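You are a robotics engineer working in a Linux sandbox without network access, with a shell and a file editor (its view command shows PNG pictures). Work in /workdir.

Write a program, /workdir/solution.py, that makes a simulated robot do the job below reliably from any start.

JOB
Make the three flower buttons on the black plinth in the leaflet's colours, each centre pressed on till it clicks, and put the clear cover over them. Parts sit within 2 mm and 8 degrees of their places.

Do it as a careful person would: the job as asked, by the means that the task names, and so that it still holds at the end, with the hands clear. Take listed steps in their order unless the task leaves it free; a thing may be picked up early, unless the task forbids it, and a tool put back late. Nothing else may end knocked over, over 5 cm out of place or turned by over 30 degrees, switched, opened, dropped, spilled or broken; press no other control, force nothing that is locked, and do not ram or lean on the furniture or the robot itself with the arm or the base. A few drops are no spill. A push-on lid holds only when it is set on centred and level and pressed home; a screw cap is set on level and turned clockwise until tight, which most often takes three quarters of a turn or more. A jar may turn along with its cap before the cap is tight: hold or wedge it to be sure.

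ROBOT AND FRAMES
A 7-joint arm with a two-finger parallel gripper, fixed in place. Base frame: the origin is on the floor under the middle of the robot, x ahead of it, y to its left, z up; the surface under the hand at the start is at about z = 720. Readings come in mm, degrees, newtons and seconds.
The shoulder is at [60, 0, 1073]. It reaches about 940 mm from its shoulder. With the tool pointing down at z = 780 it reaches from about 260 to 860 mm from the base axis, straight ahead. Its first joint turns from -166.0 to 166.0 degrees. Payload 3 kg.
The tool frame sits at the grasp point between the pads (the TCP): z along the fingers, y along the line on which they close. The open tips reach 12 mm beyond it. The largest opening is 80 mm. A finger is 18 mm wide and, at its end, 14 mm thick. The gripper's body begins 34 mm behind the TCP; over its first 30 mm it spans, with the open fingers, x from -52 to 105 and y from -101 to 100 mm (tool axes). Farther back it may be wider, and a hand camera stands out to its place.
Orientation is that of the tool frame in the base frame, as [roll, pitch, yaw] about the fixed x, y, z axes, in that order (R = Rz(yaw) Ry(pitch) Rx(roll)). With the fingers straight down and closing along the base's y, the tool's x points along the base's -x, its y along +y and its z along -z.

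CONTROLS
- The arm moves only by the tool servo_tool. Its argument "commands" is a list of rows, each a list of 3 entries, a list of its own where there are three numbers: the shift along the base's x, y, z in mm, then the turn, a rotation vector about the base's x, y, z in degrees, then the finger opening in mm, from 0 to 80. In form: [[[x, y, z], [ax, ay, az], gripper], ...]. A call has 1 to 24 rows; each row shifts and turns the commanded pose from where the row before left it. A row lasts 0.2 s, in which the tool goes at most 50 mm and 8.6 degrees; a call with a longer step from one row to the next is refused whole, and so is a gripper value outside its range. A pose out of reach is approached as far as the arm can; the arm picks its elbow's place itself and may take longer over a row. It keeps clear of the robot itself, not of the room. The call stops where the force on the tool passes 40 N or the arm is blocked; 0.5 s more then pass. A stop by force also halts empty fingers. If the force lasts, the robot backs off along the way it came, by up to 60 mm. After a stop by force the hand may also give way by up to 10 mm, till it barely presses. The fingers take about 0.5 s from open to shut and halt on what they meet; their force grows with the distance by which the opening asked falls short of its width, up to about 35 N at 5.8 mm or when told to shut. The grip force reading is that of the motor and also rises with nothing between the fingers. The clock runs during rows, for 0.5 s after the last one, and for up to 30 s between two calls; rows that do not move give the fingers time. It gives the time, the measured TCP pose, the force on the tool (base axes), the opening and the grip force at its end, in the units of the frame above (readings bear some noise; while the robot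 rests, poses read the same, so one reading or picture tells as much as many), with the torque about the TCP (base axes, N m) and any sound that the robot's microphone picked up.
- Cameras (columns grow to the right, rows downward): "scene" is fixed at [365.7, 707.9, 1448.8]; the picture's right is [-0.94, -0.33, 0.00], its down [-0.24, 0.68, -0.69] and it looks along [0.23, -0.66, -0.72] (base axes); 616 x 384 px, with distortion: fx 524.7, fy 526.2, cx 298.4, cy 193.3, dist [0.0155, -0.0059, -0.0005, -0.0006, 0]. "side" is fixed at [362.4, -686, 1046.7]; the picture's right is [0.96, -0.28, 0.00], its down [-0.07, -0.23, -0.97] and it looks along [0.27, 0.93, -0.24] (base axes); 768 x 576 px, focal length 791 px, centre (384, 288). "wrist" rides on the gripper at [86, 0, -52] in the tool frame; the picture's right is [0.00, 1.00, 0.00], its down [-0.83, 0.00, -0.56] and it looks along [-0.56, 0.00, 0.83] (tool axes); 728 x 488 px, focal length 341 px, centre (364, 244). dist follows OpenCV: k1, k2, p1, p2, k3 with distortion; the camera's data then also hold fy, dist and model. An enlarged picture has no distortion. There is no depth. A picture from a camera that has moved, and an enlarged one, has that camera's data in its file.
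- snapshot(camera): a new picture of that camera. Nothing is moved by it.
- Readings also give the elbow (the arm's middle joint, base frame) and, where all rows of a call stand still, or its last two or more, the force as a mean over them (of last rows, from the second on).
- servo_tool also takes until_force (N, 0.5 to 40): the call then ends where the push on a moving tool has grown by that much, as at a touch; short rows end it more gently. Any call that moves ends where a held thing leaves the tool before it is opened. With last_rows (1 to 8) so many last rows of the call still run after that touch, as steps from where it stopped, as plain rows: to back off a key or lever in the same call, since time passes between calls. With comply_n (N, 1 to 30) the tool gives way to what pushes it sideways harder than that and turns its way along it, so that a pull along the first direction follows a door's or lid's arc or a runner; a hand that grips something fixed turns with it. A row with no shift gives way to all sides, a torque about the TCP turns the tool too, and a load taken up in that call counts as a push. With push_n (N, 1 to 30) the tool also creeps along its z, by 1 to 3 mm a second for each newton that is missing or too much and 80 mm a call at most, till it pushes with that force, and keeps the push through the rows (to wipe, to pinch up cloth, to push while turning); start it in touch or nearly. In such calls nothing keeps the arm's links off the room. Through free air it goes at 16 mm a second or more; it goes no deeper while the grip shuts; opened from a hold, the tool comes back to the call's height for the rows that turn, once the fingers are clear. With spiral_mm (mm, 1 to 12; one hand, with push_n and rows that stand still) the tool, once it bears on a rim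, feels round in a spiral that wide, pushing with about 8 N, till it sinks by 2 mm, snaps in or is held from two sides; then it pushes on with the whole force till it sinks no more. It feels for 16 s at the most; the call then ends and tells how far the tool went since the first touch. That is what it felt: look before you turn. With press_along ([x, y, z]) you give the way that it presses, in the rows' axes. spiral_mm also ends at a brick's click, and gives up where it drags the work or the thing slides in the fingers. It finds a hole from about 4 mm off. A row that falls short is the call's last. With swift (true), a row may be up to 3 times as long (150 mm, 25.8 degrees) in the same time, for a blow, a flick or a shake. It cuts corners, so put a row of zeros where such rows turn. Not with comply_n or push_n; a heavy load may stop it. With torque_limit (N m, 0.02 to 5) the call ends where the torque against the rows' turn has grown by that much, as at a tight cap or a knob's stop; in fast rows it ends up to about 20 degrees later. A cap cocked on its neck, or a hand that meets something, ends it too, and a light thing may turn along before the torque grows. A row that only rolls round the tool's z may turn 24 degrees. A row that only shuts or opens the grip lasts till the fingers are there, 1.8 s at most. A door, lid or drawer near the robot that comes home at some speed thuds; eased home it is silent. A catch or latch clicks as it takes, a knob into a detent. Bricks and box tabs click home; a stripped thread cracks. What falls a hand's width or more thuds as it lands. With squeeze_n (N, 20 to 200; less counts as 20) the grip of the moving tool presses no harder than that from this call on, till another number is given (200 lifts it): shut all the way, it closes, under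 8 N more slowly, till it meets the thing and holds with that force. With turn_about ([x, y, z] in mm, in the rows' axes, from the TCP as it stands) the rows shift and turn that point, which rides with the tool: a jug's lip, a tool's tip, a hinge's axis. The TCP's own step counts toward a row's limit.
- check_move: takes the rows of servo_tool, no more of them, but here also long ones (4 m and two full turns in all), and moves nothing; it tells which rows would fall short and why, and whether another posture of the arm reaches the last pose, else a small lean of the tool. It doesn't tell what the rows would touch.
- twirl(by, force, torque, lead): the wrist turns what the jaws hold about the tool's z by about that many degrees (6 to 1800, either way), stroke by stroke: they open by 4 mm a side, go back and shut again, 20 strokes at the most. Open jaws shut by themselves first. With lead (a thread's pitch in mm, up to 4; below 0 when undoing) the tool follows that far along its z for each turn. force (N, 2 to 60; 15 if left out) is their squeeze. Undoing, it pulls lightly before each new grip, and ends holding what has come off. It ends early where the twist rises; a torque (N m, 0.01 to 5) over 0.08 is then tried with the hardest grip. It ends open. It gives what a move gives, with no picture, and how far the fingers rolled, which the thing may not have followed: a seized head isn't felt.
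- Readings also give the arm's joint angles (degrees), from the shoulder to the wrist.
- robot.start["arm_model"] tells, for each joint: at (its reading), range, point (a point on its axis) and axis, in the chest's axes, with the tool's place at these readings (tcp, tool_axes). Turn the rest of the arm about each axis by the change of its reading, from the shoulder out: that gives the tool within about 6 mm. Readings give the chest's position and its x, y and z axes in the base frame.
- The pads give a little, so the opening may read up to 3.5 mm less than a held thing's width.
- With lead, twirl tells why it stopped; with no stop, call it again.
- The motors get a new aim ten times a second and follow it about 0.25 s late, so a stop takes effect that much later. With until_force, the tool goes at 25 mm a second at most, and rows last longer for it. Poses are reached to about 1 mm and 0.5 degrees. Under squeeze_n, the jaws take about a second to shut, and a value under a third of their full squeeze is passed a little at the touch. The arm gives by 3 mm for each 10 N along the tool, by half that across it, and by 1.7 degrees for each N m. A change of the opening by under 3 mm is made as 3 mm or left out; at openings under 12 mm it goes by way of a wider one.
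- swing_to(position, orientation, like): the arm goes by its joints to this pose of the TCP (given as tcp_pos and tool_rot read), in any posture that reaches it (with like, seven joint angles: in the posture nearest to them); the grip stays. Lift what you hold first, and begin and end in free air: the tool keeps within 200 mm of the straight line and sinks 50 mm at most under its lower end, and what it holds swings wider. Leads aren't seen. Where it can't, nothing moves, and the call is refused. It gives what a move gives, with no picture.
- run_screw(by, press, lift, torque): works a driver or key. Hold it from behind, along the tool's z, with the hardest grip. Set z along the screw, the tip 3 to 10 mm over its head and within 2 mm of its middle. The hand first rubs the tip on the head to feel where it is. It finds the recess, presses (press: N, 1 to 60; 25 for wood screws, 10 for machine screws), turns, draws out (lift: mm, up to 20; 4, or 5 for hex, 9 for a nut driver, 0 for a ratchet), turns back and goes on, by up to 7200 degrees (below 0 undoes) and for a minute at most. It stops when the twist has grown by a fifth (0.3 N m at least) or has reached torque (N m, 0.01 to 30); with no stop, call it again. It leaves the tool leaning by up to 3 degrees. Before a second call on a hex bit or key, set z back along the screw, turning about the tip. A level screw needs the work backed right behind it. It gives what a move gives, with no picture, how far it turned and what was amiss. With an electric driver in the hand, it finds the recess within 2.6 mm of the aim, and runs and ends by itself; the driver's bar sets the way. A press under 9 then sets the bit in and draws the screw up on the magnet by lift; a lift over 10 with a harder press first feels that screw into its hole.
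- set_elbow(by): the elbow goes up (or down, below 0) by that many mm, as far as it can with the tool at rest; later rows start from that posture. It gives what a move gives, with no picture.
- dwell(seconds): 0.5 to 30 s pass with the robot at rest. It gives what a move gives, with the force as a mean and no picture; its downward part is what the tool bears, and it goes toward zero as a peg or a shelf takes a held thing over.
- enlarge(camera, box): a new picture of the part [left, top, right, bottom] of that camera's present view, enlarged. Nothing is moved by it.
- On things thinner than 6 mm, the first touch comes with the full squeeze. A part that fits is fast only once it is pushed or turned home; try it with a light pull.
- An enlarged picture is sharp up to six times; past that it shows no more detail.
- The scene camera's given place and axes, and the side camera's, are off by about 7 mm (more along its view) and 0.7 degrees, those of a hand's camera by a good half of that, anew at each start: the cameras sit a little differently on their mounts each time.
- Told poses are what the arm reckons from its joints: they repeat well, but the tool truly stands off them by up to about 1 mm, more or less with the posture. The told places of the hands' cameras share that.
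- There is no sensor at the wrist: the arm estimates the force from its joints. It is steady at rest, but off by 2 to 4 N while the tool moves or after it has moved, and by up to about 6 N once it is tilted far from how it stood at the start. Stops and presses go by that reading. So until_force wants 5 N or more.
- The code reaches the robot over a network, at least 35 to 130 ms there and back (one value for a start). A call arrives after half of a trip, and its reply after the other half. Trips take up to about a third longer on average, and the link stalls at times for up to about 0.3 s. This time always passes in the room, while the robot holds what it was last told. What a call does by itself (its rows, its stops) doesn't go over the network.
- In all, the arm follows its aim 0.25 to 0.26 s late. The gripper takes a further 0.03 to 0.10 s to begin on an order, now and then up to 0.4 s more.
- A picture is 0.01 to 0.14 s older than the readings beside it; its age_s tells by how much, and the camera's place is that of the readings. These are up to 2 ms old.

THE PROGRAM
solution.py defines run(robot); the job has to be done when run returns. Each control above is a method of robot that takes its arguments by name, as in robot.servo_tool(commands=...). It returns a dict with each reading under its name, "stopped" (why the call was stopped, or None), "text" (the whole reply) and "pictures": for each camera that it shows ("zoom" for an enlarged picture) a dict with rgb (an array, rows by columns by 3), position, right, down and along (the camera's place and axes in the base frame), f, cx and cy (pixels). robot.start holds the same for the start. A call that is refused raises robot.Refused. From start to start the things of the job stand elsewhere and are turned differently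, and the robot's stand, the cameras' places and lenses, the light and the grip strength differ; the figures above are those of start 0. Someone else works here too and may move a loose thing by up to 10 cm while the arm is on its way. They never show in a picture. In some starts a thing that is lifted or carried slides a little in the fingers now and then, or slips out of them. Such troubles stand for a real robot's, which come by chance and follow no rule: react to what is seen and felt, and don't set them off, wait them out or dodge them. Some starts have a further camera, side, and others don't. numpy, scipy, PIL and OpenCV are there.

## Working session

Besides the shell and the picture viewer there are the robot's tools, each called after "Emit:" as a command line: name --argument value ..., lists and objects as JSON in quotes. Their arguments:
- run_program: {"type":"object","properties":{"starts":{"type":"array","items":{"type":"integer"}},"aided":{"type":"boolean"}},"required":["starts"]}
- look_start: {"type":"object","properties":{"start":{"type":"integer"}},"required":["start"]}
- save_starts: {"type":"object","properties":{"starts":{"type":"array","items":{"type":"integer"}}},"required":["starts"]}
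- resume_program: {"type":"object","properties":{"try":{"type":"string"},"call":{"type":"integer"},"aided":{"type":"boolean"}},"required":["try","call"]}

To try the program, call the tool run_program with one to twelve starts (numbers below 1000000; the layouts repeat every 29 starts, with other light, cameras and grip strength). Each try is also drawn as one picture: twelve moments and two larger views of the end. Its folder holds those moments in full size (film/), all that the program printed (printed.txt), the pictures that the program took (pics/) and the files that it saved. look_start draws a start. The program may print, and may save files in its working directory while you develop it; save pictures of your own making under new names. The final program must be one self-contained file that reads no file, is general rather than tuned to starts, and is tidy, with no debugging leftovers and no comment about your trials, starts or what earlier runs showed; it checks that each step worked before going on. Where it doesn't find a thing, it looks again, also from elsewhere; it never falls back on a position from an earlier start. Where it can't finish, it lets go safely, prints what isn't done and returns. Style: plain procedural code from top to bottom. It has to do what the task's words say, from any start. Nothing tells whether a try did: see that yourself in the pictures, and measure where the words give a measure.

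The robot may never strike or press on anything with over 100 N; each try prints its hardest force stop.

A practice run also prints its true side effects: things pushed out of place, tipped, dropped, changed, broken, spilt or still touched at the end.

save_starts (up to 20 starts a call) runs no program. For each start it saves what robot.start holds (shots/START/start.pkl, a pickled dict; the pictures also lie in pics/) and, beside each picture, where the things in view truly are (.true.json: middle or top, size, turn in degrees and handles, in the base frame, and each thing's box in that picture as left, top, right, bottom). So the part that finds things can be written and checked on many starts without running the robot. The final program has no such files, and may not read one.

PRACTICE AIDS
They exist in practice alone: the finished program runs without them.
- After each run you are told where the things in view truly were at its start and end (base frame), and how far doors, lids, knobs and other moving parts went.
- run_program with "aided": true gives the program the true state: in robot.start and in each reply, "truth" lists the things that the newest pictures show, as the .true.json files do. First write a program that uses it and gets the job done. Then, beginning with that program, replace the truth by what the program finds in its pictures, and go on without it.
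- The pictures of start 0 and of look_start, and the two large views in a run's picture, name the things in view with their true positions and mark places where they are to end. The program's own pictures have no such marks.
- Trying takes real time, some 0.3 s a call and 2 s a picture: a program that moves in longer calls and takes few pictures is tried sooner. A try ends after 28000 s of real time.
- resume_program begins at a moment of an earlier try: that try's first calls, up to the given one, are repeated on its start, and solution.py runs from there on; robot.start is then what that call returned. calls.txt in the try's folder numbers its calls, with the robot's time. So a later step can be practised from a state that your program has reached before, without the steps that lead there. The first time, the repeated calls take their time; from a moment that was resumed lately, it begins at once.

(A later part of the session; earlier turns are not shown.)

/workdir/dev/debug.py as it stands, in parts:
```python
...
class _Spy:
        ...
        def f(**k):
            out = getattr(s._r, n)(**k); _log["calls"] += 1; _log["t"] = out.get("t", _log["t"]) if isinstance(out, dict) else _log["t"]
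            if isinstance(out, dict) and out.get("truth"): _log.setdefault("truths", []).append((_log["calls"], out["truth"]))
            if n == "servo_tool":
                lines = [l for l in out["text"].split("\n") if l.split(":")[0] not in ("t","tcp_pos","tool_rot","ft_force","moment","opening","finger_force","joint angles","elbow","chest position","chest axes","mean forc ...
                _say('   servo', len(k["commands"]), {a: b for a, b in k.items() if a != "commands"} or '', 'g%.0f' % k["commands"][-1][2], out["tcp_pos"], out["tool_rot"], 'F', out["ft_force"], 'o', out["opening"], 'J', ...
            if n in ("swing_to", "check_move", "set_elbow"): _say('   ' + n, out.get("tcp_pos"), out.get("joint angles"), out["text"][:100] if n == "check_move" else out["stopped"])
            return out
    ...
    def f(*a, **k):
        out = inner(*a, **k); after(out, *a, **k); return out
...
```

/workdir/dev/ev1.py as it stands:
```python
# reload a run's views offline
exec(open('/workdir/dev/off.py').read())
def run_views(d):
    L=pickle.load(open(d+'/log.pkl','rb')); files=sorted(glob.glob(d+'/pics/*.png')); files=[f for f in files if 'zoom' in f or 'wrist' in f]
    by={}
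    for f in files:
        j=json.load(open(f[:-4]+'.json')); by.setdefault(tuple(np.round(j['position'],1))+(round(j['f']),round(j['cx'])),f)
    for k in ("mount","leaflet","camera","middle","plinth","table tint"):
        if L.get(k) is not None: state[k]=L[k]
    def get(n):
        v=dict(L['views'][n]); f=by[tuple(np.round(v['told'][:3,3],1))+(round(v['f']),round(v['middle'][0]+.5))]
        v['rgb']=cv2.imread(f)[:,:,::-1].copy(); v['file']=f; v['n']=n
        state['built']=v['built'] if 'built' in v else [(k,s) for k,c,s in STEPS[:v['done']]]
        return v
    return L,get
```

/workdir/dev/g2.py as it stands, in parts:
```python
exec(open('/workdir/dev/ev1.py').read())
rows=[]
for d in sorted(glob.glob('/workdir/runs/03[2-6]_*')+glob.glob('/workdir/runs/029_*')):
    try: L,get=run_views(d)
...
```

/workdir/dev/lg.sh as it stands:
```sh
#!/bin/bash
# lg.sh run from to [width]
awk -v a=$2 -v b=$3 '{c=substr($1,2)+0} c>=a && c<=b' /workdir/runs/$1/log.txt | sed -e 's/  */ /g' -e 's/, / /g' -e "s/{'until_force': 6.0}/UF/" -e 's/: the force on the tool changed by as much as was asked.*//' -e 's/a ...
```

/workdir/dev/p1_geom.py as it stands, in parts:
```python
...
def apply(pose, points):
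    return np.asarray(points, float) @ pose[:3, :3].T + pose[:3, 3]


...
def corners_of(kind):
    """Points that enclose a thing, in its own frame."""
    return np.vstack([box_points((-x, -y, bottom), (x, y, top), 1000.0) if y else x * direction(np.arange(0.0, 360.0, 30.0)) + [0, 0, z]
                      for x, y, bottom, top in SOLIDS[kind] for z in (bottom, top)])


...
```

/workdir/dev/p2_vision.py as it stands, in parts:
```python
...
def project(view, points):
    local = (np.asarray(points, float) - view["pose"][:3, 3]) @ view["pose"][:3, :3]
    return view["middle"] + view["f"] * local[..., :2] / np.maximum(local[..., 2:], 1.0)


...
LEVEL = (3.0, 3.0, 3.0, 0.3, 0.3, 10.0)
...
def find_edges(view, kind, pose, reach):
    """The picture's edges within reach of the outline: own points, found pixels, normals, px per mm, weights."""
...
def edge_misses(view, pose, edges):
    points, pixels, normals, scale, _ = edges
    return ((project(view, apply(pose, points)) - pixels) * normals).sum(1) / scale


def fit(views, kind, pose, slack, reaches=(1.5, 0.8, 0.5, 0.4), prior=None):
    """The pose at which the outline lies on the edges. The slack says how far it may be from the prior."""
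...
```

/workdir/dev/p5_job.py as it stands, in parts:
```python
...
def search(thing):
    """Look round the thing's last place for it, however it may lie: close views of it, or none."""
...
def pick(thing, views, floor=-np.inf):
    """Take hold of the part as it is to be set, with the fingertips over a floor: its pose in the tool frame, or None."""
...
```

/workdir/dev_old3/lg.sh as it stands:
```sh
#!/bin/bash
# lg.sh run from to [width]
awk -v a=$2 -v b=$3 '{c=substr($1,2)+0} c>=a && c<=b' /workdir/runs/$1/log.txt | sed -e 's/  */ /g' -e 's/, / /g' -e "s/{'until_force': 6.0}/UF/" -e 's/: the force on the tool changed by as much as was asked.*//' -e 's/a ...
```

```bash
cd /workdir/dev && ./lg.sh 036_start67 166 200 200 | grep -v '\] s[0-9] g'; ./lg.sh 036_start67 236 345 200 | grep -v '\] s[0-9]* g' | cut -c1-150 | head -70
```

```text
[167 234s] grasp small 0.95 [655.84 349.3 743.03] yaw 49.6 tilt 0.0 | tool [-0.39 -0.81 41.87] yaw 161.9 tilt 179.9 pic 167
[168 236s] s10 UF g38 [655.2 350.3 752.1] [-179.8 0.0 -148.0] F [0.6 -0.6 1.1] o 38.2 J [14 54 20 89 -24 41 12]
[169 238s] PICK small white [-0.12 -0.85 9.14] yaw 162.0 tilt 180.0
[172 243s] s12 g0 [566.5 103.4 790.4] [179.7 -0.3 151.2] F [-0.1 0.2 0.5] o 27.2 J [0 26 10 133 -10 22 48]
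[173 243s] see_plinth seats 0.90 [511.68 113.8 747.06] yaw 170.2 tilt 0.4 | tool [ 53.49 -17.96 43.4 ] yaw -19.0 tilt 179.9 pic 173
[174 243s] see_seat post 0.95 [566.37 103.92 749.02] yaw 170.2 tilt 0.4 | tool [ 0.81 -0.24 41.23] yaw -19.0 tilt 179.9 pic 174
[175 243s] see_held small 0.76 [-0.38 -0.95 9.28] yaw 162.1 tilt 178.5 | tool [-0.38 -0.95 9.28] yaw 162.1 tilt 178.5 pic 175
[177 246s] s8 UF g0 [566.4 105.0 772.2] [-179.1 0.0 152.0] F [0.8 -1.0 0.5] o 27.2 J [2 29 8 131 -12 21 49] !! stopped in row 3
[178 249s] s11 {'until_force': 12.0} g0 [566.9 105.1 772.0] [-179.0 -0.1 152.0] F [0.7 -0.8 1.2] o 27.4 J [2 29 8 131 -12 21 49] !! stopped in row 11
[178 249s] INSERT small False off [0.32 0.03 9.22] F [ 0.7 -0.8 1.2]
[182 253s] see_plinth seats 0.92 [511.25 114.23 747.6 ] yaw 169.8 tilt 0.4 | tool [ 53.23 -17.48 43.32] yaw -17.7 tilt 178.3 pic 182
[183 253s] see_seat post 0.94 [566.28 104.07 749.56] yaw 169.8 tilt 0.4 | tool [-0.14 -0.68 40.66] yaw -17.7 tilt 178.3 pic 183
[184 253s] see_held small 0.75 [-0.34 -0.95 9.19] yaw 162.0 tilt 178.4 | tool [-0.34 -0.95 9.19] yaw 162.0 tilt 178.4 pic 184
[190 260s] s8 UF g0 [566.2 104.7 772.1] [-179.1 1.2 151.5] F [-0.8 -1.1 1.5] o 27.2 J [4 28 6 132 -13 20 51] !! stopped in row 4
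[191 262s] s10 {'until_force': 12.0} g0 [566.7 104.8 772.0] [-179.1 1.2 151.5] F [-0.5 -0.2 2.2] o 27.4 J [4 28 6 132 -13 20 51] !! stopped in row 10
[191 262s] INSERT small False off [ 0.36 -0.49 8.78] F [-0.5 -0.2 2.2]
[195 266s] see_plinth seats 0.92 [511.62 114.62 747.56] yaw 169.8 tilt 0.4 | tool [ 52.77 -17.98 43.15] yaw -17.8 tilt 178.5 pic 195
[196 266s] see_seat post 0.93 [566.5 104.46 749.53] yaw 169.8 tilt 0.4 | tool [-0.45 -1.15 41.4 ] yaw -17.8 tilt 178.5 pic 196
[197 266s] see_held small 0.74 [-0.7 -0.93 9.34] yaw 162.0 tilt 177.8 | tool [-0.7 -0.93 9.34] yaw 162.0 tilt 177.8 pic 197
[236 314s] s10 UF g38 [596.3 304.2 751.2] [-180.0 -0.1 -150.5] F [-0.1 -0.6 1.9] o 38.2 J [11 44 18 109 -24 32 16]
[237 316s] PICK small red [-0.74 0.85 9.14] yaw -162.0 tilt 180.0
[240 320s] NOTE LOST [('small' 'red' 2)] [457.82 123.14 780.87]
[242 323s] NOTE LEAVE small [457.82 123.14 780.87] yaw 0.0 tilt 0.0 TRUE [([463.0 122.0 760.0] -10.0 27)]
[242 323s] PLACE small red 2 False
[255 364s] looks_right small 0.98 [462.79 122.47 760.7 ] yaw 64.1 tilt 26.8 | tool [21.55 -0.04 79.8 ] yaw 71.0 tilt 153.2 pic 251
[255 364s] looks_right small 0.98 [461.76 122.25 760.71] yaw 64.0 tilt 26.3 | tool [18.21 -0.53 79.72] yaw 170.6 tilt 153.9 pic 253
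[255 364s] looks_right small 0.97 [462.13 121.52 760.7 ] yaw 64.7 tilt 27.2 | tool [19.89 -0.36 79.16] yaw -89.8 tilt 153.3 pic 255
[255 364s] shading 0.022946199402213097
[255 364s] NOTE SEARCH+ small [462.13 121.54 760.7 ] yaw 64.7 tilt 27.2 TRUE [([463.0 122.0 760.0] -10.0 27)]
[255 364s] plan small [462.13 121.54 760.7 ] yaw 64.7 tilt 27.2 [306. 0. 0.] gap 8.5 reach 279.2 clutter 0.0
[257 377s] grasp small 0.99 [462.32 122.69 760.79] yaw 63.9 tilt 26.5 | tool [-14.3 1.18 38.15] yaw 126.2 tilt 178.3 pic 257
[259 381s] s10 UF g38 [466.0 120.8 768.7] [169.7 -24.0 -169.6] F [-0.7 -1.0 1.8] o 38.8 J [8 26 5 133 13 45 -6]
[260 382s] PICK small red [-0.09 0.85 8.9 ] yaw 126.0 tilt 180.0
[264 386s] see_plinth seats 0.38 [506.89 113.49 746.44] yaw 171.6 tilt 0.4 | tool [-46.7 -16.77 43.55] yaw 17.2 tilt 179.7 pic 264
[265 386s] see_seat post 0.53 [453.08 122.83 748.5 ] yaw 171.6 tilt 0.4 | tool [ 5.04 0.74 41.83] yaw 17.2 tilt 179.7 pic 265
[266 386s] see_held small 0.90 [-1.41 0.72 8.79] yaw 125.3 tilt 177.0 | tool [-1.41 0.72 8.79] yaw 125.3 tilt 177.0 pic 266
[270 392s] s7 UF g0 [452.0 121.3 770.6] [176.8 -1.5 -171.1] F [0.2 -0.5 2.1] o 27.4 J [10 19 6 151 7 11 1] !! stopped in row 4
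[271 394s] s9 {'until_force': 12.0} g0 [452.0 121.4 770.3] [177.2 -1.0 -171.0] F [0.0 -0.4 1.2] o 27.4 J [11 19 6 152 6 10 2] !! stopped in row 9
[271 394s] INSERT small False off [-0.02 -0.1 8.53] F [ 0. -0.4 1.2]
[275 398s] see_plinth seats 0.35 [506.38 112.12 746.53] yaw 170.3 tilt 0.4 | tool [-54.13 -19.02 40.88] yaw 18.6 tilt 176.7 pic 275
[276 398s] see_seat post 0.41 [452.94 122.67 748.6 ] yaw 170.3 tilt 0.4 | tool [-2.94 -0.26 41.25] yaw 18.6 tilt 176.7 pic 276
[277 398s] see_held small 0.96 [-1.01 0.83 8.33] yaw 125.9 tilt 176.4 | tool [-1.01 0.83 8.33] yaw 125.9 tilt 176.4 pic 277
[281 403s] s7 UF g0 [452.1 119.8 770.5] [176.5 -1.7 -171.9] F [1.5 0.1 0.5] o 27.4 J [10 19 7 151 8 11 1] !! stopped in row 5
[282 406s] s9 {'until_force': 12.0} g0 [452.0 120.4 770.2] [176.5 -1.8 -171.8] F [0.3 0.0 0.0] o 27.4 J [10 19 7 151 8 11 1] !! stopped in row 9
[282 406s] INSERT small False off [0.38 0.46 8.81] F [0.3 0. 0. ]
[286 410s] see_plinth seats 0.32 [506.86 113.01 746.48] yaw 170.9 tilt 0.4 | tool [-54.82 -17.38 41.21] yaw 17.1 tilt 176.4 pic 286
[301 431s] SURVEY plinth [511.97 113.74 747.54] yaw 172.9 tilt 0.8 False [('c' 714 8) ('c' 664 52) ('c' 806 -17) ('c' 777 167)]
[305 453s] label 0.22
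[305 453s] check_plinth seats 0.66 [510.99 114.29 747.92] yaw 169.9 tilt 0.4 | tool [ 6.96 -68.63 99.54] yaw -47.4 tilt 179.4 pic 303
[305 453s] check_plinth seats 0.67 [510.99 114.29 747.92] yaw 169.9 tilt 0.4 | tool [-18.47 0.19 100.43] yaw 92.7 tilt 179.6 pic 305
[307 457s] see_plinth seats 0.28 [505.74 113.44 747.82] yaw 172.0 tilt 0.4 | tool [-49.86 -19.03 39.73] yaw 16.3 tilt 176.1 pic 307
[320 474s] SURVEY plinth [511.47 113.82 747.92] yaw 171.6 tilt 0.6 False [('c' 806 -17) ('c' 664 52) ('c' 714 6) ('c' 777 167)]
[324 496s] label 0.22
[324 496s] check_plinth seats 0.66 [511.09 114.19 747.81] yaw 169.8 tilt 0.4 | tool [ 6.46 -69.97 99.18] yaw -47.6 tilt 179.5 pic 322
[324 496s] check_plinth seats 0.67 [511.09 114.19 747.81] yaw 169.8 tilt 0.4 | tool [-21.07 0.19 99.57] yaw 91.5 tilt 179.6 pic 324
[326 500s] see_plinth seats 0.30 [505.8 113.28 747.81] yaw 171.8 tilt 0.4 | tool [-49.19 -18.78 39.44] yaw 16.2 tilt 176.4 pic 326
[341 521s] SURVEY plinth [512.3 113.71 747.35] yaw 173.1 tilt 0.9 False [('c' 663 51) ('c' 806 -16) ('c' 714 7) ('c' 777 167)]
[345 544s] label 0.22
[345 544s] check_plinth seats 0.63 [510.75 113.3 747.57] yaw 170.8 tilt 0.3 | tool [ 6.47 -68.87 99.94] yaw -48.4 tilt 179.3 pic 343
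[345 544s] check_plinth seats 0.65 [510.75 113.3 747.57] yaw 170.8 tilt 0.3 | tool [-20.5 2.41 99.94] yaw 92.5 tilt 179.3 pic 345
```

```bash
cd /workdir/dev && ./lg.sh 036_start64 318 336 260 | cut -c1-230;  ./lg.sh 036_start64 196 232 260 | cut -c1-150 | grep -v "looks_right" | head -36
```

```text
[318 489s] s3 g0 [282.4 559.8 733.8] [-180.0 0.0 -125.8] F [0.7 0.4 2.7] o 13.4 J [70 42 -1 112 2 26 13]
[318 489s] PICK centre None [ 0.49 0. 13.43] yaw -127.5 tilt 180.0
[319 490s] s3 g0 [282.3 559.9 744.6] [-180.0 -0.1 -125.8] F [-1.0 -0.4 -0.1] o 13.4 J [70 41 -1 112 2 27 13]
[320 492s] s3 g0 [282.2 559.4 795.3] [-179.9 -0.2 -125.8] F [1.2 -0.5 -0.2] o 13.4 J [70 34 -1 115 2 31 13]
[321 494s] s7 g0 [199.9 629.1 794.6] [-179.9 0.2 -108.5] F [-0.1 -1.0 0.7] o 13.4 J [75 40 3 105 -4 36 8]
[322 494s] see_plinth seats 0.72 [198.5 573.76 747.88] yaw 88.7 tilt 0.2 | tool [ 53.01 -16.32 46.71] yaw 162.8 tilt 179.7 pic 322
[323 494s] see_seat post 0.78 [199.88 629.84 750.03] yaw 88.7 tilt 0.2 | tool [-0.62 0.16 44.71] yaw 162.8 tilt 179.7 pic 323
[324 494s] see_held bare centre 0.50 [-0.7 0.14 13.37] yaw -127.5 tilt 180.0 | tool [-0.7 0.14 13.37] yaw -127.5 tilt 180.0 pic 324
[325 495s] s2 g0 [200.5 629.2 777.3] [179.6 0.2 -109.0] F [-1.2 0.1 2.0] o 13.4 J [74 42 3 104 -3 34 8]
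[326 496s] s2 g0 [199.4 629.5 777.3] [179.6 0.1 -109.0] F [-0.6 -0.3 0.5] o 13.4 J [74 42 3 104 -3 34 8]
[327 497s] s2 g0 [199.8 629.3 777.1] [-179.9 0.2 -108.5] F [-0.5 -0.4 -0.1] o 13.4 J [74 42 3 104 -4 34 8]
[328 499s] s7 UF g0 [200.0 629.1 770.6] [-179.9 0.2 -108.5] F [-1.7 -0.9 2.0] o 13.4 J [74 42 3 104 -4 34 8]
[328 499s] INSERT centre True off [0.24 0.01 1.2 ] F [-1.7 -0.9 2. ]
[329 500s] s1 g0 [200.1 629.3 770.5] [-179.9 0.2 -108.5] F [-1.8 -1.4 4.4] o 13.4 J [74 42 3 104 -4 34 8]
[330 501s] s1 g0 [200.0 629.1 770.0] [-179.9 0.4 -108.5] F [-2.1 -0.8 7.3] o 13.4 J [74 42 3 104 -4 33 8] !! heard: snap
[331 502s] s1 g0 [199.9 629.2 769.4] [-180.0 0.2 -108.5] F [-2.5 -3.8 9.2] o 13.4 J [74 43 3 104 -4 34 8]
[332 503s] s3 g22 [199.9 629.5 769.4] [-179.9 0.1 -108.5] F [-2.0 -1.5 0.8] o 22.4 J [74 43 3 104 -4 34 8] !! heard: pop
[333 505s] s6 g22 [199.5 628.7 796.9] [-179.9 0.2 -108.5] F [-0.1 0.8 0.1] o 22.4 J [74 39 3 105 -4 36 8]
[333 505s] PLACE centre None 2 True
[334 507s] s6 g80 [215.6 565.4 834.8] [179.7 -0.3 -110.8] F [0.4 -0.3 -0.4] o 80.0 J [71 27 4 119 -3 34 7]
[335 507s] see_plinth seats 0.76 [198.26 573.38 747.85] yaw 88.7 tilt 0.2 | tool [-1.82 18.62 87.18] yaw 160.5 tilt 179.6 pic 335
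[336 507s] sits_right large 0.96 [197.2 517.19 751.35] yaw 91.4 tilt 4.1 | tool [51.08 -0.34 83.87] yaw 157.7 tilt 175.7 pic 336
[196 272s] s3 g0 [30.3 680.7 764.6] [-179.8 0.1 -109.4] F [-0.5 0.4 -0.4] o 27.2 J [83 49 11 93 -13 39 30]
[197 274s] s2 g0 [30.7 681.0 793.3] [-179.8 0.1 -109.4] F [-0.7 -0.5 -0.1] o 27.2 J [82 46 12 94 -13 41 30]
[198 276s] s9 g0 [199.6 627.8 792.6] [179.9 -0.1 -73.6] F [-0.1 0.1 -0.8] o 27.2 J [62 41 16 104 -18 37 -18]
[199 276s] see_plinth seats 0.88 [198.18 572.69 748.07] yaw 88.6 tilt 0.2 | tool [52. 16.87 44.72] yaw -162.2 tilt 179.8 pic 199
[200 276s] see_seat post 0.84 [199.21 628.73 750.22] yaw 88.6 tilt 0.2 | tool [-1.35 0.02 42.52] yaw -162.3 tilt 179.8 pic 200
[201 276s] see_held small 0.99 [-0.07 -0.77 8.96] yaw -126.2 tilt 178.2 | tool [-0.07 -0.77 8.96] yaw -126.2 tilt 178.2 pic 201
[202 278s] s2 g0 [197.8 627.8 774.5] [-178.8 -0.4 -73.3] F [-0.6 -1.9 -0.2] o 27.2 J [63 43 15 104 -20 35 -16]
[203 278s] s2 g0 [198.3 629.3 774.7] [-178.7 -1.0 -73.8] F [-0.3 -2.0 -0.7] o 27.2 J [64 43 15 103 -20 36 -15]
[204 279s] s2 g0 [198.0 628.3 774.9] [-178.5 -0.7 -73.4] F [-0.9 -1.5 0.7] o 27.2 J [64 43 15 104 -20 36 -16]
[205 280s] s2 g0 [198.0 628.3 774.4] [-178.5 -0.7 -73.4] F [-0.9 -1.2 1.0] o 27.2 J [64 43 15 104 -20 36 -16]
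[206 283s] s8 UF g0 [198.1 628.9 766.9] [-178.5 -0.7 -73.9] F [-1.2 -1.2 3.8] o 27.2 J [64 44 14 103 -20 35 -15]
[206 283s] INSERT small True off [-0.14 0.41 3.24] F [-1.2 -1.2 3.8]
[207 284s] s3 g35 [198.1 628.4 766.9] [-178.5 -0.7 -73.9] F [-1.4 -1.7 3.6] o 35.2 J [64 44 14 103 -20 35 -15]
[208 286s] s6 g35 [198.0 628.4 798.7] [-178.5 -0.7 -73.9] F [-0.5 0.7 0.3] o 35.2 J [63 40 16 105 -19 38 -16]
[209 286s] sits_right small 0.99 [199.19 628.92 754.82] yaw 134.4 tilt 1.6 | tool [-1.23 -0.18 44.02] yaw 151.7 tilt 177.3 pic 209
[209 286s] PLACE small red 2 False
[210 290s] s16 g80 [174.6 623.7 927.5] [179.8 -0.1 -167.7] F [-1.5 -1.0 0.0] o 80.0 J [76 24 4 108 -2 48 68]
[212 294s] s17 g80 [208.6 604.9 927.2] [-179.8 -0.1 -67.6] F [-1.8 -0.3 0.9] o 80.0 J [60 23 18 110 -10 48 -30]
[214 298s] s17 g80 [220.0 642.8 927.4] [179.7 0.0 32.5] F [-0.2 -1.3 0.5] o 80.0 J [48 33 32 99 -22 54 -123]
[216 318s] s24 g80 [219.7 633.5 845.0] [-179.7 0.0 -145.4] F [0.1 0.2 0.8] o 80.0 J [76 35 0 103 0 42 41]
[217 320s] s6 g80 [219.4 632.6 835.5] [-179.7 -0.1 -167.4] F [-0.6 -0.7 0.7] o 80.0 J [80 36 -4 103 4 41 61]
[219 324s] s17 g80 [192.2 646.3 835.1] [179.8 0.1 -67.8] F [-1.3 -0.6 1.2] o 80.0 J [65 38 15 101 -14 42 -26]
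[221 328s] s17 g80 [182.0 618.6 835.4] [180.0 -0.1 32.4] F [0.1 -1.1 0.2] o 80.0 J [48 39 33 108 -30 42 -114]
[222 328s] shading 0.023960430175065994
[222 328s] NOTE SEARCH+ small [199.52 628.09 755.51] yaw 62.3 tilt 0.0 TRUE [([198.0 628.0 754.0] 134.0 0)]
[222 328s] plan small [199.52 628.09 755.51] yaw 62.3 tilt 0.0 [342. 0. 0.] gap 9.1 reach 154.1 clutter 0.1
[223 341s] s24 g38 [198.2 627.1 796.3] [180.0 0.0 -135.6] F [-0.1 0.2 0.7] o 38.7 J [77 39 0 105 -1 36 34]
[224 342s] s2 g38 [198.2 627.1 796.1] [180.0 0.0 -135.6] F [-0.7 0.0 0.4] o 38.7 J [77 39 0 105 -1 36 34]
[225 342s] grasp small 0.98 [199.85 628.8 755.65] yaw 62.2 tilt 0.2 | tool [-1.84 0.07 40.42] yaw 162.2 tilt 179.8 pic 225
[226 344s] s2 g38 [198.8 629.4 797.0] [-179.9 0.0 -135.6] F [0.0 -1.0 1.2] o 38.7 J [77 39 1 105 -1 36 34]
[227 346s] s10 UF g38 [199.5 629.2 765.8] [179.8 0.3 -136.1] F [-1.5 -0.1 1.0] o 38.7 J [77 43 0 104 -1 33 34]
[228 352s] s3 g0 [199.3 629.5 766.7] [179.8 0.4 -136.1] F [-2.0 -0.1 3.0] o 29.4 J [77 43 0 104 -1 33 34]
[228 352s] PICK small red [ 0.29 -0.85 10.93] yaw 162.0 tilt 180.0
[229 353s] s2 g0 [199.8 629.7 766.7] [179.8 0.5 -145.5] F [-1.9 0.0 3.8] o 29.4 J [79 43 -1 104 1 33 42]
[230 354s] s3 g35 [199.8 629.9 765.7] [179.8 0.4 -145.5] F [-1.1 -0.4 1.3] o 35.5 J [79 43 -1 104 1 33 42]
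[231 356s] s4 g35 [199.8 629.1 798.3] [179.8 0.5 -145.5] F [0.2 -0.2 1.3] o 35.5 J [79 39 -1 105 1 35 42]
```

```bash
cd /workdir/dev && grep -l "heard: pop" ../runs/0[23]*/log.txt; cat > g4.py <<'E'
import glob,re,numpy as np,os,collections
num=lambda s:[float(x) for x in re.findall(r'-?\d+\.?\d*(?:e-?\d+)?',s)]
st=collections.defaultdict(list)
for d in sorted(glob.glob('/workdir/runs/029_*')+glob.glob('/workdir/runs/03[0-9]_*')):
    L=open(d+'/log.txt').read().split('\n'); tries=0; pick=None
    for l in L:
        if ' servo ' in l:
            m=re.search(r'g\d+ (\[.*?\]) (\[.*?\])',l); rot=num(m.group(2)); spiral='spiral' in l
        if 'PICK' in l and not l.endswith('None'): tries=0; pick=num(l.split('[')[2].split(']')[0])
        if 'see_held' in l: held=num(l.split('[')[2].split(']')[0])
        if 'see_plinth' in l: pz=num(l.split('[')[2].split(']')[0])[2]
        if 'INSERT' in l:
            k,ok=l.split()[3:5]; off=np.array(num(l.split('off')[1].split(']')[0])); a=np.radians(rot[2])
            x=np.array([np.cos(a),np.sin(a)]); y=np.array([np.sin(a),-np.cos(a)])
            if tries==0: st[k].append((ok=='True',off[2],pz,held[0]-pick[0],held[2]-pick[2]))
            if (tries>0 and ok=='True') or (tries==0 and ok!='True'): print(os.path.basename(d)[:11].replace('_start','_'),l.split()[0],k,ok,'try',tries,'spiral' if spiral else '','tool off %.1f %.1f z %.1f'%(off[:2]@x,off[:2]@y,off[2]),'pz',pz,'dheld %.1f %.1f'%(held[0]-pick[0],held[2]-pick[2]),'pitch',rot[1]) if d.split('/')[-1][:3] in('029','035','036') else None
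            tries+=1
for k,v in st.items():
    v=np.array(v); ok=v[:,0]>0; print(k,len(v),'miss',(~ok).sum(),'offz ok',np.percentile(v[ok,1],[5,50,95]).round(1),'miss',np.sort(v[~ok,1]).round(1),'pz',v[ok,2].mean().round(2),v[~ok,2].mean().round(2),'dx',v[ok,3].mean().round(2),v[ok,3].std().round(2),'dz',v[ok,4].mean().round(2))
E
python3 g4.py 2>&1 | grep -v -i "warn\|ret"
```

```text
../runs/034_start56/log.txt
../runs/036_start64/log.txt
  v=np.array(v); ok=v[:,0]>0; print(k,len(v),'miss',(~ok).sum(),'offz ok',np.percentile(v[ok,1],[5,50,95]).round(1),'miss',np.sort(v[~ok,1]).round(1),'pz',v[ok,2].mean().round(2),v[~ok,2].mean().round(2),'dx',v[ok,3].mean().round(2),v[ok,3].std().round(2),'dz',v[ok,4].mean().round(2))
029_37 [382 centre False try 0  tool off -0.4 0.1 z 8.4 pz 748.2 dheld 0.1 -0.0 pitch 0.8
035_44 [246 small False try 0  tool off 0.3 -1.1 z 9.2 pz 747.62 dheld 0.1 -0.2 pitch -0.8
035_44 [255 small True try 1  tool off -0.0 0.1 z 1.0 pz 748.0 dheld 0.2 -0.3 pitch -0.2
035_44 [410 centre False try 0  tool off -0.7 -0.1 z 4.2 pz 747.48 dheld -0.6 0.1 pitch 0.5
035_44 [435 centre True try 2  tool off 0.1 0.5 z 1.9 pz 747.35 dheld -0.5 0.0 pitch 0.3
035_56 [158 large False try 0  tool off -1.2 0.4 z 9.4 pz 748.44 dheld -0.5 -0.4 pitch 0.3
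035_56 [181 large True try 2  tool off 0.2 0.0 z 2.2 pz 748.27 dheld -0.5 -0.4 pitch -0.1
036_58 [234 centre False try 0  tool off -0.9 -0.3 z 6.6 pz 747.4 dheld 1.1 0.1 pitch 10.2
036_58 [255 centre True try 2 spiral tool off 3.1 0.6 z 1.9 pz 747.36 dheld 1.0 0.0 pitch 10.4
036_58 [285 centre False try 0  tool off -0.0 -0.2 z 5.4 pz 747.37 dheld -0.2 0.2 pitch 0.5
036_58 [312 centre True try 2 spiral tool off 2.8 0.3 z 1.9 pz 747.26 dheld -0.2 0.2 pitch 0.4
036_60 [155 small False try 0  tool off -1.1 -0.3 z 8.7 pz 747.75 dheld 0.5 0.0 pitch 15.3
036_60 [177 small True try 2 spiral tool off 2.6 0.8 z 1.6 pz 747.83 dheld 0.5 -0.0 pitch 15.5
036_61 [132 large False try 0  tool off -0.9 -0.6 z 8.7 pz 749.31 dheld -2.4 1.4 pitch 4.8
036_61 [158 large True try 2 spiral tool off -3.2 -0.9 z -2.2 pz 749.0 dheld -2.5 1.5 pitch 4.1
036_61 [201 small False try 0  tool off 0.6 -0.9 z 6.5 pz 748.27 dheld -3.1 2.0 pitch -2.6
036_61 [210 small True try 1  tool off -0.1 0.4 z 2.8 pz 748.38 dheld 0.0 -0.1 pitch 1.3
036_67 [178 small False try 0  tool off -0.3 0.2 z 9.2 pz 747.06 dheld -0.3 0.1 pitch -0.1
036_67 [206 small True try 2  tool off 0.5 -0.1 z 2.6 pz 747.56 dheld -0.6 0.2 pitch 1.9
036_67 [271 small False try 0  tool off 0.0 -0.1 z 8.5 pz 746.44 dheld -1.3 -0.1 pitch -1.0
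back 108 miss 1 offz ok [0.4 1.1 1.9] miss [4.4] pz 747.63 747.57 dx -0.05 0.42 dz -0.02
large 102 miss 4 offz ok [-0.2  0.9  2.1] miss [ 8.7  9.   9.4 14. ] pz 748.06 748.58 dx -0.81 0.42 dz 0.25
small 95 miss 10 offz ok [0.7 2.1 3.3] miss [6.4 6.5 7.5 8.5 8.6 8.7 9.  9.2 9.2 9.5] pz 747.86 747.6 dx -0.39 0.58 dz 0.03
centre 92 miss 7 offz ok [0.8 1.5 2.7] miss [ 4.2  4.2  5.4  6.6  8.4 19.7 19.8] pz 747.92 747.74 dx -0.55 0.6 dz -0.01
cover 25 miss 0 offz ok [-0.3 -0.   0.8] miss [] pz 747.77 nan dx -0.06 0.74 dz 0.28
```

```bash
cd /workdir/dev && cat > g5.py <<'E'
import glob,re,numpy as np,os
num=lambda s:[float(x) for x in re.findall(r'-?\d+\.?\d*(?:e-?\d+)?',s)]
for d in sorted(glob.glob('/workdir/runs/029_*')+glob.glob('/workdir/runs/03[56]_*')):
    L=open(d+'/log.txt').read().split('\n'); tries=0; out=[]; cz=None
    for l in L:
        if 'check_plinth' in l and cz is None: cz=num(l.split('[')[2].split(']')[0])[2]
        if 'PICK' in l and not l.endswith('None'): tries=0; pick=num(l.split('[')[2].split(']')[0])
        if 'see_held' in l: held=num(l.split('[')[2].split(']')[0])
        if 'see_plinth' in l: pz=num(l.split('[')[2].split(']')[0])[2]
        if 'INSERT' in l:
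            k,ok=l.split()[3:5]
            if tries==0 and k!='cover': out.append('%s%s%+.1f/%+.1f'%(k[0],'' if ok=='True' else '!',pz-747,held[0]-pick[0]))
            tries+=1
    print(os.path.basename(d)[9:],'%+.1f'%(cz-747),' '.join(out))
E
python3 g5.py; sed -n 1,75p p1_geom.py
```

```text
35 -0.3 b-0.2/-0.1 b+0.1/+0.0 b-0.1/-0.6 l+0.5/-1.1 l-0.1/-1.1 l+0.0/-1.2 s+0.3/-0.1 s+0.3/-0.4 s-0.0/-0.7 c+0.1/-0.3 c+0.1/-0.8 c+0.3/-1.2
36 -0.3 b-0.4/-0.4 b+0.0/+0.0 b-0.3/+0.3 l+0.3/-1.3 l+0.1/-0.8 l+0.4/-0.6 s+0.1/-0.3 s+0.4/+0.6 s+0.4/-0.0 c+0.2/-1.5 c+0.6/-1.0 c+0.3/-0.6
37 +0.6 b+0.9/+0.0 b+1.1/+0.1 b+1.1/+0.2 l+1.1/-1.2 l+1.2/-1.0 l+1.0/-0.8 s+1.0/+0.7 s+1.3/-0.3 s+1.1/-0.1 c+1.0/-1.3 c!+1.2/+0.1 c+0.5/-0.4 c+0.6/-1.1
40 -0.1 b-0.2/+0.1 b+0.6/+0.3 b+1.3/-0.7 l+1.6/-1.5 l+1.2/-1.2 l+0.9/-0.9 s+0.9/+0.5 s+1.0/-0.1 s+0.3/-0.6 c+0.2/+0.3 c+1.1/-0.7 c+0.4/-0.4
44 +0.2 b+0.1/+0.1 b+0.6/+0.3 b+1.3/-0.5 l+0.6/-1.0 l+1.8/-0.9 l+1.1/-1.3 s!+0.6/+0.1 s+0.6/-0.3 s+1.0/-0.6 c+0.8/-0.5 c+0.8/-0.4 c!+0.5/-0.6
56 +0.8 b+0.8/-0.2 b+0.9/+0.1 b+0.9/-0.1 l+1.9/-1.4 l+1.5/-1.2 l!+1.4/-0.5 s+1.4/-0.1 s+1.4/-0.3 s+1.0/-0.3 c+1.3/-2.1 c+1.1/-0.8 c+0.7/-0.2
57 +0.7 b+0.8/-0.4 b+0.6/-0.4 b+1.2/-0.1 l+1.2/-1.7 l+1.6/-0.4 l+1.1/-0.8 s+1.6/-0.4 s+0.7/-0.8 s+0.7/-0.6 c+1.2/-0.3 c+1.1/-0.4 c+1.1/-0.2
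58 +0.2 b+0.4/+0.3 b+0.2/+0.0 l+1.4/-1.3 l+1.4/-0.7 l+0.4/-0.6 s+0.9/-0.0 s+1.0/-0.4 s+1.1/+0.5 c!+0.4/+1.1 c!+0.4/-0.2 c+0.9/-0.8
59 +0.2 b-0.3/+0.0 b+0.4/-0.2 b+1.4/-0.4 l+1.3/-0.5 l+1.1/-0.5 l+0.4/-0.8 s+0.3/-0.1 s+0.8/+0.0 s+0.3/-0.5 c+0.5/-0.8 c+1.2/-0.4 c+0.8/-0.7
60 +0.4 b+0.4/+0.2 b+0.5/+0.1 b+0.4/+0.4 l+0.9/-0.5 l+1.3/-0.4 l+1.1/-1.2 s!+0.8/+0.5
61 +0.9 b+0.8/-0.5 b+1.0/-0.3 b+1.7/+1.4 l+1.7/-0.9 l!+2.3/-2.4 l+1.3/-0.6 s!+1.3/-3.1 s+1.1/-0.0 s+0.9/-0.3 c+0.5/-0.3 c+1.1/-0.2 c+1.1/-0.3
62 +1.3 b+0.8/+0.6 b+1.3/-0.2 b+1.8/+0.0 l+1.8/-0.9 l+1.7/-0.4 l+1.3/-0.2 s+1.6/-0.5 s+1.2/-0.9 s+1.6/-0.6 c+1.7/-0.5 c+1.5/-1.0 c+1.5/-0.3
63 +0.9 b+0.5/-0.1 b+0.9/-0.1 b+1.6/-0.2 l+1.1/-0.9 l+1.6/-0.6 l+1.2/-0.9 s+1.4/-0.3 s+1.5/-0.8 s+1.4/-0.7 c+1.1/-0.3 c+1.1/+0.6 c+1.1/-0.8
64 +0.5 b+0.8/+0.1 b+0.9/+0.5 b+0.9/-1.5 l+0.9/-2.2 l+1.3/-1.1 l+0.9/-0.6 s+1.1/-2.5 s+1.3/-1.0 s+1.1/-0.1 c+0.9/-0.9 c+1.2/-0.8 c+0.9/-1.2
65 +0.1 b-0.0/+0.1 b+0.5/+0.1 b+0.1/-0.1 l+1.2/-1.1 l+0.5/-0.7 l+0.7/-1.6 s+0.5/+0.0 s+0.5/-0.5 s+0.5/-1.0 c+0.4/-0.3 c+0.9/-0.6 c+0.6/-1.2
66 +0.5 b+0.2/-0.1 b+0.8/-0.4 b+0.9/-0.1 l+1.7/-0.9 l+1.2/-1.2 l+0.7/-0.1 s+1.1/-0.1 s+0.9/-1.5 s+0.8/+0.0 c+1.0/-0.3 c+1.1/-0.7 c+1.0/-0.7
67 -0.5 b-0.5/+0.4 b-0.1/+0.1 b-0.7/+0.2 l+0.4/-1.3 l-0.1/-0.9 l-0.5/-0.9 s!+0.1/-0.3 s+0.1/-0.0 s!-0.6/-1.3 s+0.8/-0.5 c+1.3/-1.9 c+0.7/-0.2
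68 +1.0 b+0.8/+0.1 b+0.8/-0.2 b+1.5/-0.2 l+1.7/-0.5 l+1.6/-0.8 l+1.5/-0.9 s+1.4/-0.4 s+1.4/-0.5 s+1.3/-0.3 c+1.4/-0.7 c+1.7/-0.2 c+1.7/-0.3
69 +0.1 b+0.2/-0.3 b+1.1/-0.3 b+1.5/+0.4 l+1.2/-0.9 l+0.7/-0.7 l+0.4/-0.9 s+0.4/-0.2 s+0.8/+0.1 s+0.2/+0.0 c+0.3/-0.6 c+0.8/-1.6 c+0.8/-0.5
"""Make three flower buttons on the plinth as the leaflet shows and put the clear cover over them.

Lengths are in mm and angles in degrees. A pose is a 4 x 4 matrix into the base frame.
"""
from itertools import combinations, product

import cv2
import numpy as np
from scipy import fft
from scipy.ndimage import distance_transform_edt, gaussian_filter1d
from scipy.optimize import least_squares
from scipy.spatial.transform import Rotation

TABLE = 720.0

# The leaflet's steps in their order: kind of part, colour and seat.
STEPS = ([("back", None, seat) for seat in range(3)]
         + [("large", colour, seat) for seat, colour in enumerate(("orange", "pink", "green"))]
         + [("small", colour, seat) for seat, colour in enumerate(("white", "yellow", "red"))]
         + [("centre", None, seat) for seat in range(3)] + [("cover", None, 1)])

# The plinth's frame: origin in the mouth of the middle hole, x along the row, the label on the -y side.
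PLINTH_TOP = 27.0
SEATS = (-55.0, 0.0, 55.0)
STEP = (83.5, 24.5, 6.0)
BASE = (100.0, 40.0)
HOLE_RADIUS = 5.6

# A back's origin is the middle of its disc's upper face, a ring's its middle (a petal along x),
# a centre's the middle of its underside and the cover's the middle of its top.
DISC_RADIUS, POST_RADIUS, POST_HEIGHT, BACK_FOOT = 12.0, 3.5, 11.0, 9.0
DISC_PROFILE, SHANK_PROFILE = ((12.0, 0.0), (12.0, -2.0), (11.0, -3.0)), ((4.8, -3.0), (4.8, -7.5), (3.3, -9.0))
POST_PROFILE = ((3.5, 0.0), (3.5, 9.3), (2.5, 11.0))
TIPPED = 38.0
IVORY = (0.006, 0.035)
HUES = {"large": {"orange": 45.0, "pink": -25.0, "green": 160.0}, "small": {"yellow": 80.0, "red": 0.0}}
PETALS = {"large": (12.35, 8.65), "small": (8.9, 6.1)}
RING_ON_PEG = 22.5
CENTRE_PROFILE = ((7.5, 0.0), (7.5, 6.0), (7.3, 7.24), (6.74, 8.35), (5.85, 9.24), (4.74, 9.8), (3.5, 10.0))
SOCKET_RADIUS = 4.4
COVER, ROUNDING, WALL = (87.5, 28.5, 34.0), 2.5, 3.0
LEAFLET_LEAN, LEAFLET_HALF = 30.0, 210

# The height of each part's origin over the plinth's when it is seated.
SEATED = {"back": 2.0, "large": 3.5, "small": 6.5, "centre": 8.0, "cover": 28.0}

# Per kind its solids: half length and half width (no width where it is round), bottom and top.
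SOLIDS = {"back": [(DISC_RADIUS, 0, -2, 0), (POST_RADIUS, 0, 0, POST_HEIGHT), (4.8, 0, -BACK_FOOT, -2)],
          "large": [(21, 0, -1.5, 1.5)], "small": [(15, 0, -1.5, 1.5)], "centre": [(7.5, 0, 0, 10)],
          "cover": [(COVER[0], COVER[1], -COVER[2], 0)],
          "plinth": [(BASE[0], BASE[1], -PLINTH_TOP, -STEP[2]), (STEP[0], STEP[1], -STEP[2], 0)]}

TIP = 12.0
FINGER_EDGES = (((9, 40, -5.9), (9, 48, -5.9)), ((9, 40, 9), (9, 54, 9)), ((9, 49.2, -6), (9, 49.2, 9)),
                ((9, 54.15, -6), (9, 54.15, 9)), ((-9, 40, -6), (-9, 47.5, -6)), ((9, 39.9, -6), (2.5, 39.9, -6)),
                ((-2.5, 39.9, -6), (-9, 39.9, -6)), ((9, 55.6, -6), (9, 66.6, -22)), ((9, 48, -6), (9, 58.5, -22)))
SHOULDER = np.array([60.0, 0.0, 1073.0])

state = {}


# ---------------------------------------------------------------- geometry

def shift(x=0.0, y=0.0, z=0.0):
    pose = np.eye(4)
    pose[:3, 3] = x, y, z
    return pose


def turn(x=0.0, y=0.0, z=0.0):
    """The pose of a rotation vector."""
    pose = np.eye(4)
    pose[:3, :3] = Rotation.from_rotvec([x, y, z], degrees=True).as_matrix()
    return pose
```

```bash
cd /workdir/dev && cat > g6.py <<'E'
import glob,re,numpy as np,os,collections
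num=lambda s:[float(x) for x in re.findall(r'-?\d+\.?\d*(?:e-?\d+)?',s)]
S=collections.defaultdict(list)
for d in sorted(glob.glob('/workdir/runs/029_*')+glob.glob('/workdir/runs/03[0-9]_*')):
    L=open(d+'/log.txt').read().split('\n'); cz=None; first=True
    for l in L:
        if 'check_plinth' in l and cz is None: cz=num(l.split('[')[2].split(']')[0])[2]
        if 'SEARCH+' in l and 'TRUE [(' in l:
            p=num(l.split('[')[2].split(']')[0]); t=num(l.split('TRUE')[1]); k=l.split()[4]
            if t[-1]<3 and abs(p[0]-t[0])<4: S[k,t[2]].append(round(p[2]-cz+747,1))
        if 'agree grasp' in l or 'agree looks_right' in l:
            k=l.split()[4]; p=num(l.split('[')[2].split(']')[0])
            if float(l.split()[5])>0.5 and abs(p[2]-{'back':729,'large':742.5,'small':742.5,'centre':720,'cover':754}[k])<2.5: S[k,l.split()[3]].append(p[2]-cz+747)
        if 'agree sits_right' in l and float(l.split()[5])>0.5: S[l.split()[4],'sits'].append(num(l.split('[')[2].split(']')[0])[2]-cz+747)
for k,v in sorted(S.items(),key=str): print(k,len(v),np.percentile(v,[10,50,90]).round(1))
E
python3 g6.py
```

```text
('back', 'grasp') 158 [728.6 729.3 729.8]
('back', 'looks_right') 279 [728.5 729.5 729.9]
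('back', 'sits') 108 [748.9 749.3 749.9]
('back', 730.0) 4 [728.8 729.4 729.6]
('back', 751.0) 2 [750.3 750.4 750.6]
('back', 757.0) 5 [755.7 756.3 756.7]
('centre', 'grasp') 92 [719.  719.7 720.3]
('centre', 'looks_right') 105 [719.  719.6 720.2]
('centre', 725.0) 11 [719.  719.8 720.2]
('centre', 743.0) 3 [737.7 738.  738.3]
('cover', 'grasp') 30 [753.8 754.2 755. ]
('cover', 'looks_right') 48 [753.6 754.2 755.1]
('cover', 'sits') 24 [774.3 775.  775.4]
('cover', 737.0) 5 [754.5 755.6 757.3]
('large', 'grasp') 111 [741.  741.9 742.5]
('large', 'looks_right') 120 [740.6 741.7 742.5]
('large', 'sits') 325 [750.6 751.  751.5]
('large', 721.0) 13 [721.3 721.5 722.1]
('large', 733.0) 2 [733.5 733.6 733.7]
('large', 751.0) 8 [750.9 751.4 751.8]
('small', 'grasp') 105 [741.2 742.2 743.2]
('small', 'looks_right') 129 [741.  742.1 743.5]
('small', 'sits') 313 [753.5 754.  754.5]
('small', 721.0) 36 [721.1 721.4 722. ]
('small', 733.0) 2 [733.7 733.8 733.8]
('small', 741.0) 2 [741.3 741.3 741.3]
('small', 742.0) 1 [742.3 742.3 742.3]
('small', 754.0) 4 [754.3 754.7 755. ]
```

```bash
cd /workdir/dev && cat > g7.py <<'E'
import glob,re,numpy as np,os,collections
num=lambda s:[float(x) for x in re.findall(r'-?\d+\.?\d*(?:e-?\d+)?',s)]
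for d in sorted(glob.glob('/workdir/runs/036_*'))[:9]:
    L=open(d+'/log.txt').read().split('\n'); on=False
    for l in L:
        if 'check_plinth' in l: cz=num(l.split('[')[2].split(']')[0])[2]
        if 'see_held' in l: held=num(l.split('[')[2].split(']')[0])
        if 'INSERT centre True' in l: on=True; seq=[last]
        if ' servo ' in l:
            m=re.search(r'g(\d+) (\[.*?\]) (\[.*?\]) F (\[.*?\])',l); F=num(m.group(4))
            last='%.1f/%.0f(%.0f)%s'%(num(m.group(2))[2]-(held[2] if 'held' in dir() else 0)-(cz if 'cz' in dir() else 0),F[2],np.hypot(*F[:2]),'*' if 'snap' in l else 'POP' if 'pop' in l else '')
            if on:
                seq.append(last)
                if m.group(1)!='0': on=False; print(d[-2:],'h%.1f'%held[2],'p%.0f'%num(m.group(3))[1],' '.join(seq))
E
python3 g7.py
```

```text
58 h14.7 p11 10.2/1(3)* 10.1/4(2) 10.1/7(2) 10.0/9(3) 9.9/14(3) 10.1/-2(2)
58 h13.4 p0 9.9/1(3)* 9.9/4(3) 9.8/7(3) 9.9/10(4) 10.0/-0(2)
58 h13.1 p0 10.4/3(3) 10.3/5(4) 9.1/8(5)* 9.1/9(3) 9.0/13(5) 9.2/-0(3)
59 h12.2 p1 10.6/3(1) 10.4/6(2) 9.4/6(1)* 9.3/10(4) 9.5/-1(1)
59 h13.6 p1 10.3/5(0) 9.2/5(0)* 9.2/7(1) 9.1/12(2) 9.2/0(1)
59 h13.1 p1 10.5/1(2) 10.3/5(3) 10.1/7(4) 9.2/9(5)* 9.1/12(6) 9.2/0(2)
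61 h13.1 p1 9.6/3(1) 9.4/6(2) 9.2/8(2) 8.5/11(4)* 8.4/0(2)
61 h13.4 p1 9.7/4(1) 9.5/7(2) 8.6/8(3)* 8.6/12(5) 8.7/1(2)
61 h13.4 p1 10.0/2(1) 9.8/4(1) 9.6/7(2) 8.6/6(1)* 8.5/10(1) 8.7/1(1)
62 h12.8 p0 9.3/3(2) 9.1/5(2) 8.1/8(3)* 8.1/8(2) 8.0/12(3) 7.6/0(1)
62 h13.3 p1 9.2/2(1) 9.0/5(1) 8.0/6(0)* 7.9/9(3) 7.9/11(2) 7.8/-1(1)
62 h13.3 p1 9.6/2(1) 9.3/6(3) 8.4/8(3)* 8.4/10(2) 8.5/0(1)
63 h13.0 p1 10.2/1(0) 10.0/4(1) 9.8/6(2) 9.0/7(4)* 8.9/10(6) 9.0/0(2)
63 h13.5 p1 9.7/3(1) 9.5/5(2) 8.6/6(1)* 8.5/11(4) 8.7/0(1)
63 h12.8 p1 9.5/5(2) 9.1/9(2) 8.4/8(0)* 8.4/10(1) 8.5/0(1)
64 h13.7 p0 9.1/3(1) 9.0/5(2) 7.9/7(1)* 7.9/10(2) 8.0/1(1)
64 h13.0 p0 10.4/1(0) 10.2/5(2) 10.0/7(2) 9.1/8(3)* 9.1/12(5) 9.2/1(1)
64 h13.4 p0 9.7/2(2) 9.6/4(2) 9.1/7(2)* 8.5/9(5) 8.5/1(2)POP
65 h12.6 p0 10.2/4(1) 9.2/5(1)* 9.1/9(4) 9.3/-1(1)
65 h12.6 p0 10.5/2(1) 10.3/6(0) 10.2/8(1) 9.3/8(1)* 9.2/12(1) 9.4/1(1)
65 h13.2 p0 10.7/4(2) 10.4/8(2) 9.2/9(3)* 9.3/2(2)
66 h13.1 p0 11.6/-2(2) 10.5/-2(2) 10.3/0(2) 10.0/4(1) 10.0/6(2) 8.8/7(0)* 8.8/11(3) 8.9/-1(2)
66 h14.0 p5 10.1/1(1) 9.9/5(1) 9.7/7(2) 8.9/8(3)* 8.8/11(4) 9.0/-1(2)
66 h14.6 p15 9.6/2(1) 9.4/5(0) 9.3/6(1) 8.2/8(2)* 8.2/10(2) 8.3/-1(1)
```

```bash
cd /workdir/dev; cat > g8.py <<'E'
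exec(open('/workdir/dev/ev1.py').read())
import collections
R=collections.defaultdict(list)
for d in sorted(glob.glob('/workdir/runs/03[2-6]_*')):
    try: L,get=run_views(d)
    except Exception as e: continue
    F=L['fits']; seen=0
    for a,b,c in zip(F,F[1:],F[2:]):
        if not all(f[0]=='looks_right' and f[1]==a[1] and f[2]>(0.85 if a[1]!='centre' else 0.45) for f in (a,b,c)) or b[4][0]-a[4][0]!=2 or c[4][0]-b[4][0]!=2: continue
        kind=a[1]
        if kind=='cover' or a[3][2,2]<0.98: continue
        try: views=[get(f[4][0]) for f in (a,b,c)]
        except KeyError: continue
        k='bare centre' if kind=='centre' else kind
        pose=fit(views,k,b[3],LEVEL,(1.0,0.6,0.4))
        # each view: own sideways shift is free, depth from the three views
        for v in views:
            p=fit([v],k,pose,(2,2,0.01,.3,.3,3),(0.6,0.4))
            e=find_edges(v,k,p,0.4); m=edge_misses(v,p,e); w=e[4]
            out=np.sign(((e[1]-project(v,apply(p,corners_of(kind)).mean(0)))*e[2]).sum(1))
            # depth by size alone
            q=fit([v],k,p,(9,9,9,.3,.3,3),(0.6,0.4,0.4)); eye=v['pose'][:3,3]
            R[kind].append((-np.median((m*out)[w>0.5]),np.linalg.norm(q[:3,3]-eye)/np.linalg.norm(p[:3,3]-eye)-1))
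for k,v in R.items(): v=np.array(v); print(k,len(v),'edge beyond model',np.percentile(v[:,0],[10,50,90]).round(3).tolist(),'depth %',np.percentile(100*v[:,1],[10,50,90]).round(2))
E
python3 g8.py
```

```text
back 6 edge beyond model [-0.026, -0.004, 0.017] depth % [-0.1   0.01  1.25]
centre 30 edge beyond model [-0.093, -0.006, 0.04] depth % [-0.62  0.07  1.4 ]
small 99 edge beyond model [-0.093, -0.027, 0.012] depth % [-0.07  0.28  0.98]
large 48 edge beyond model [-0.081, -0.036, 0.152] depth % [-1.1   0.22  0.74]
```

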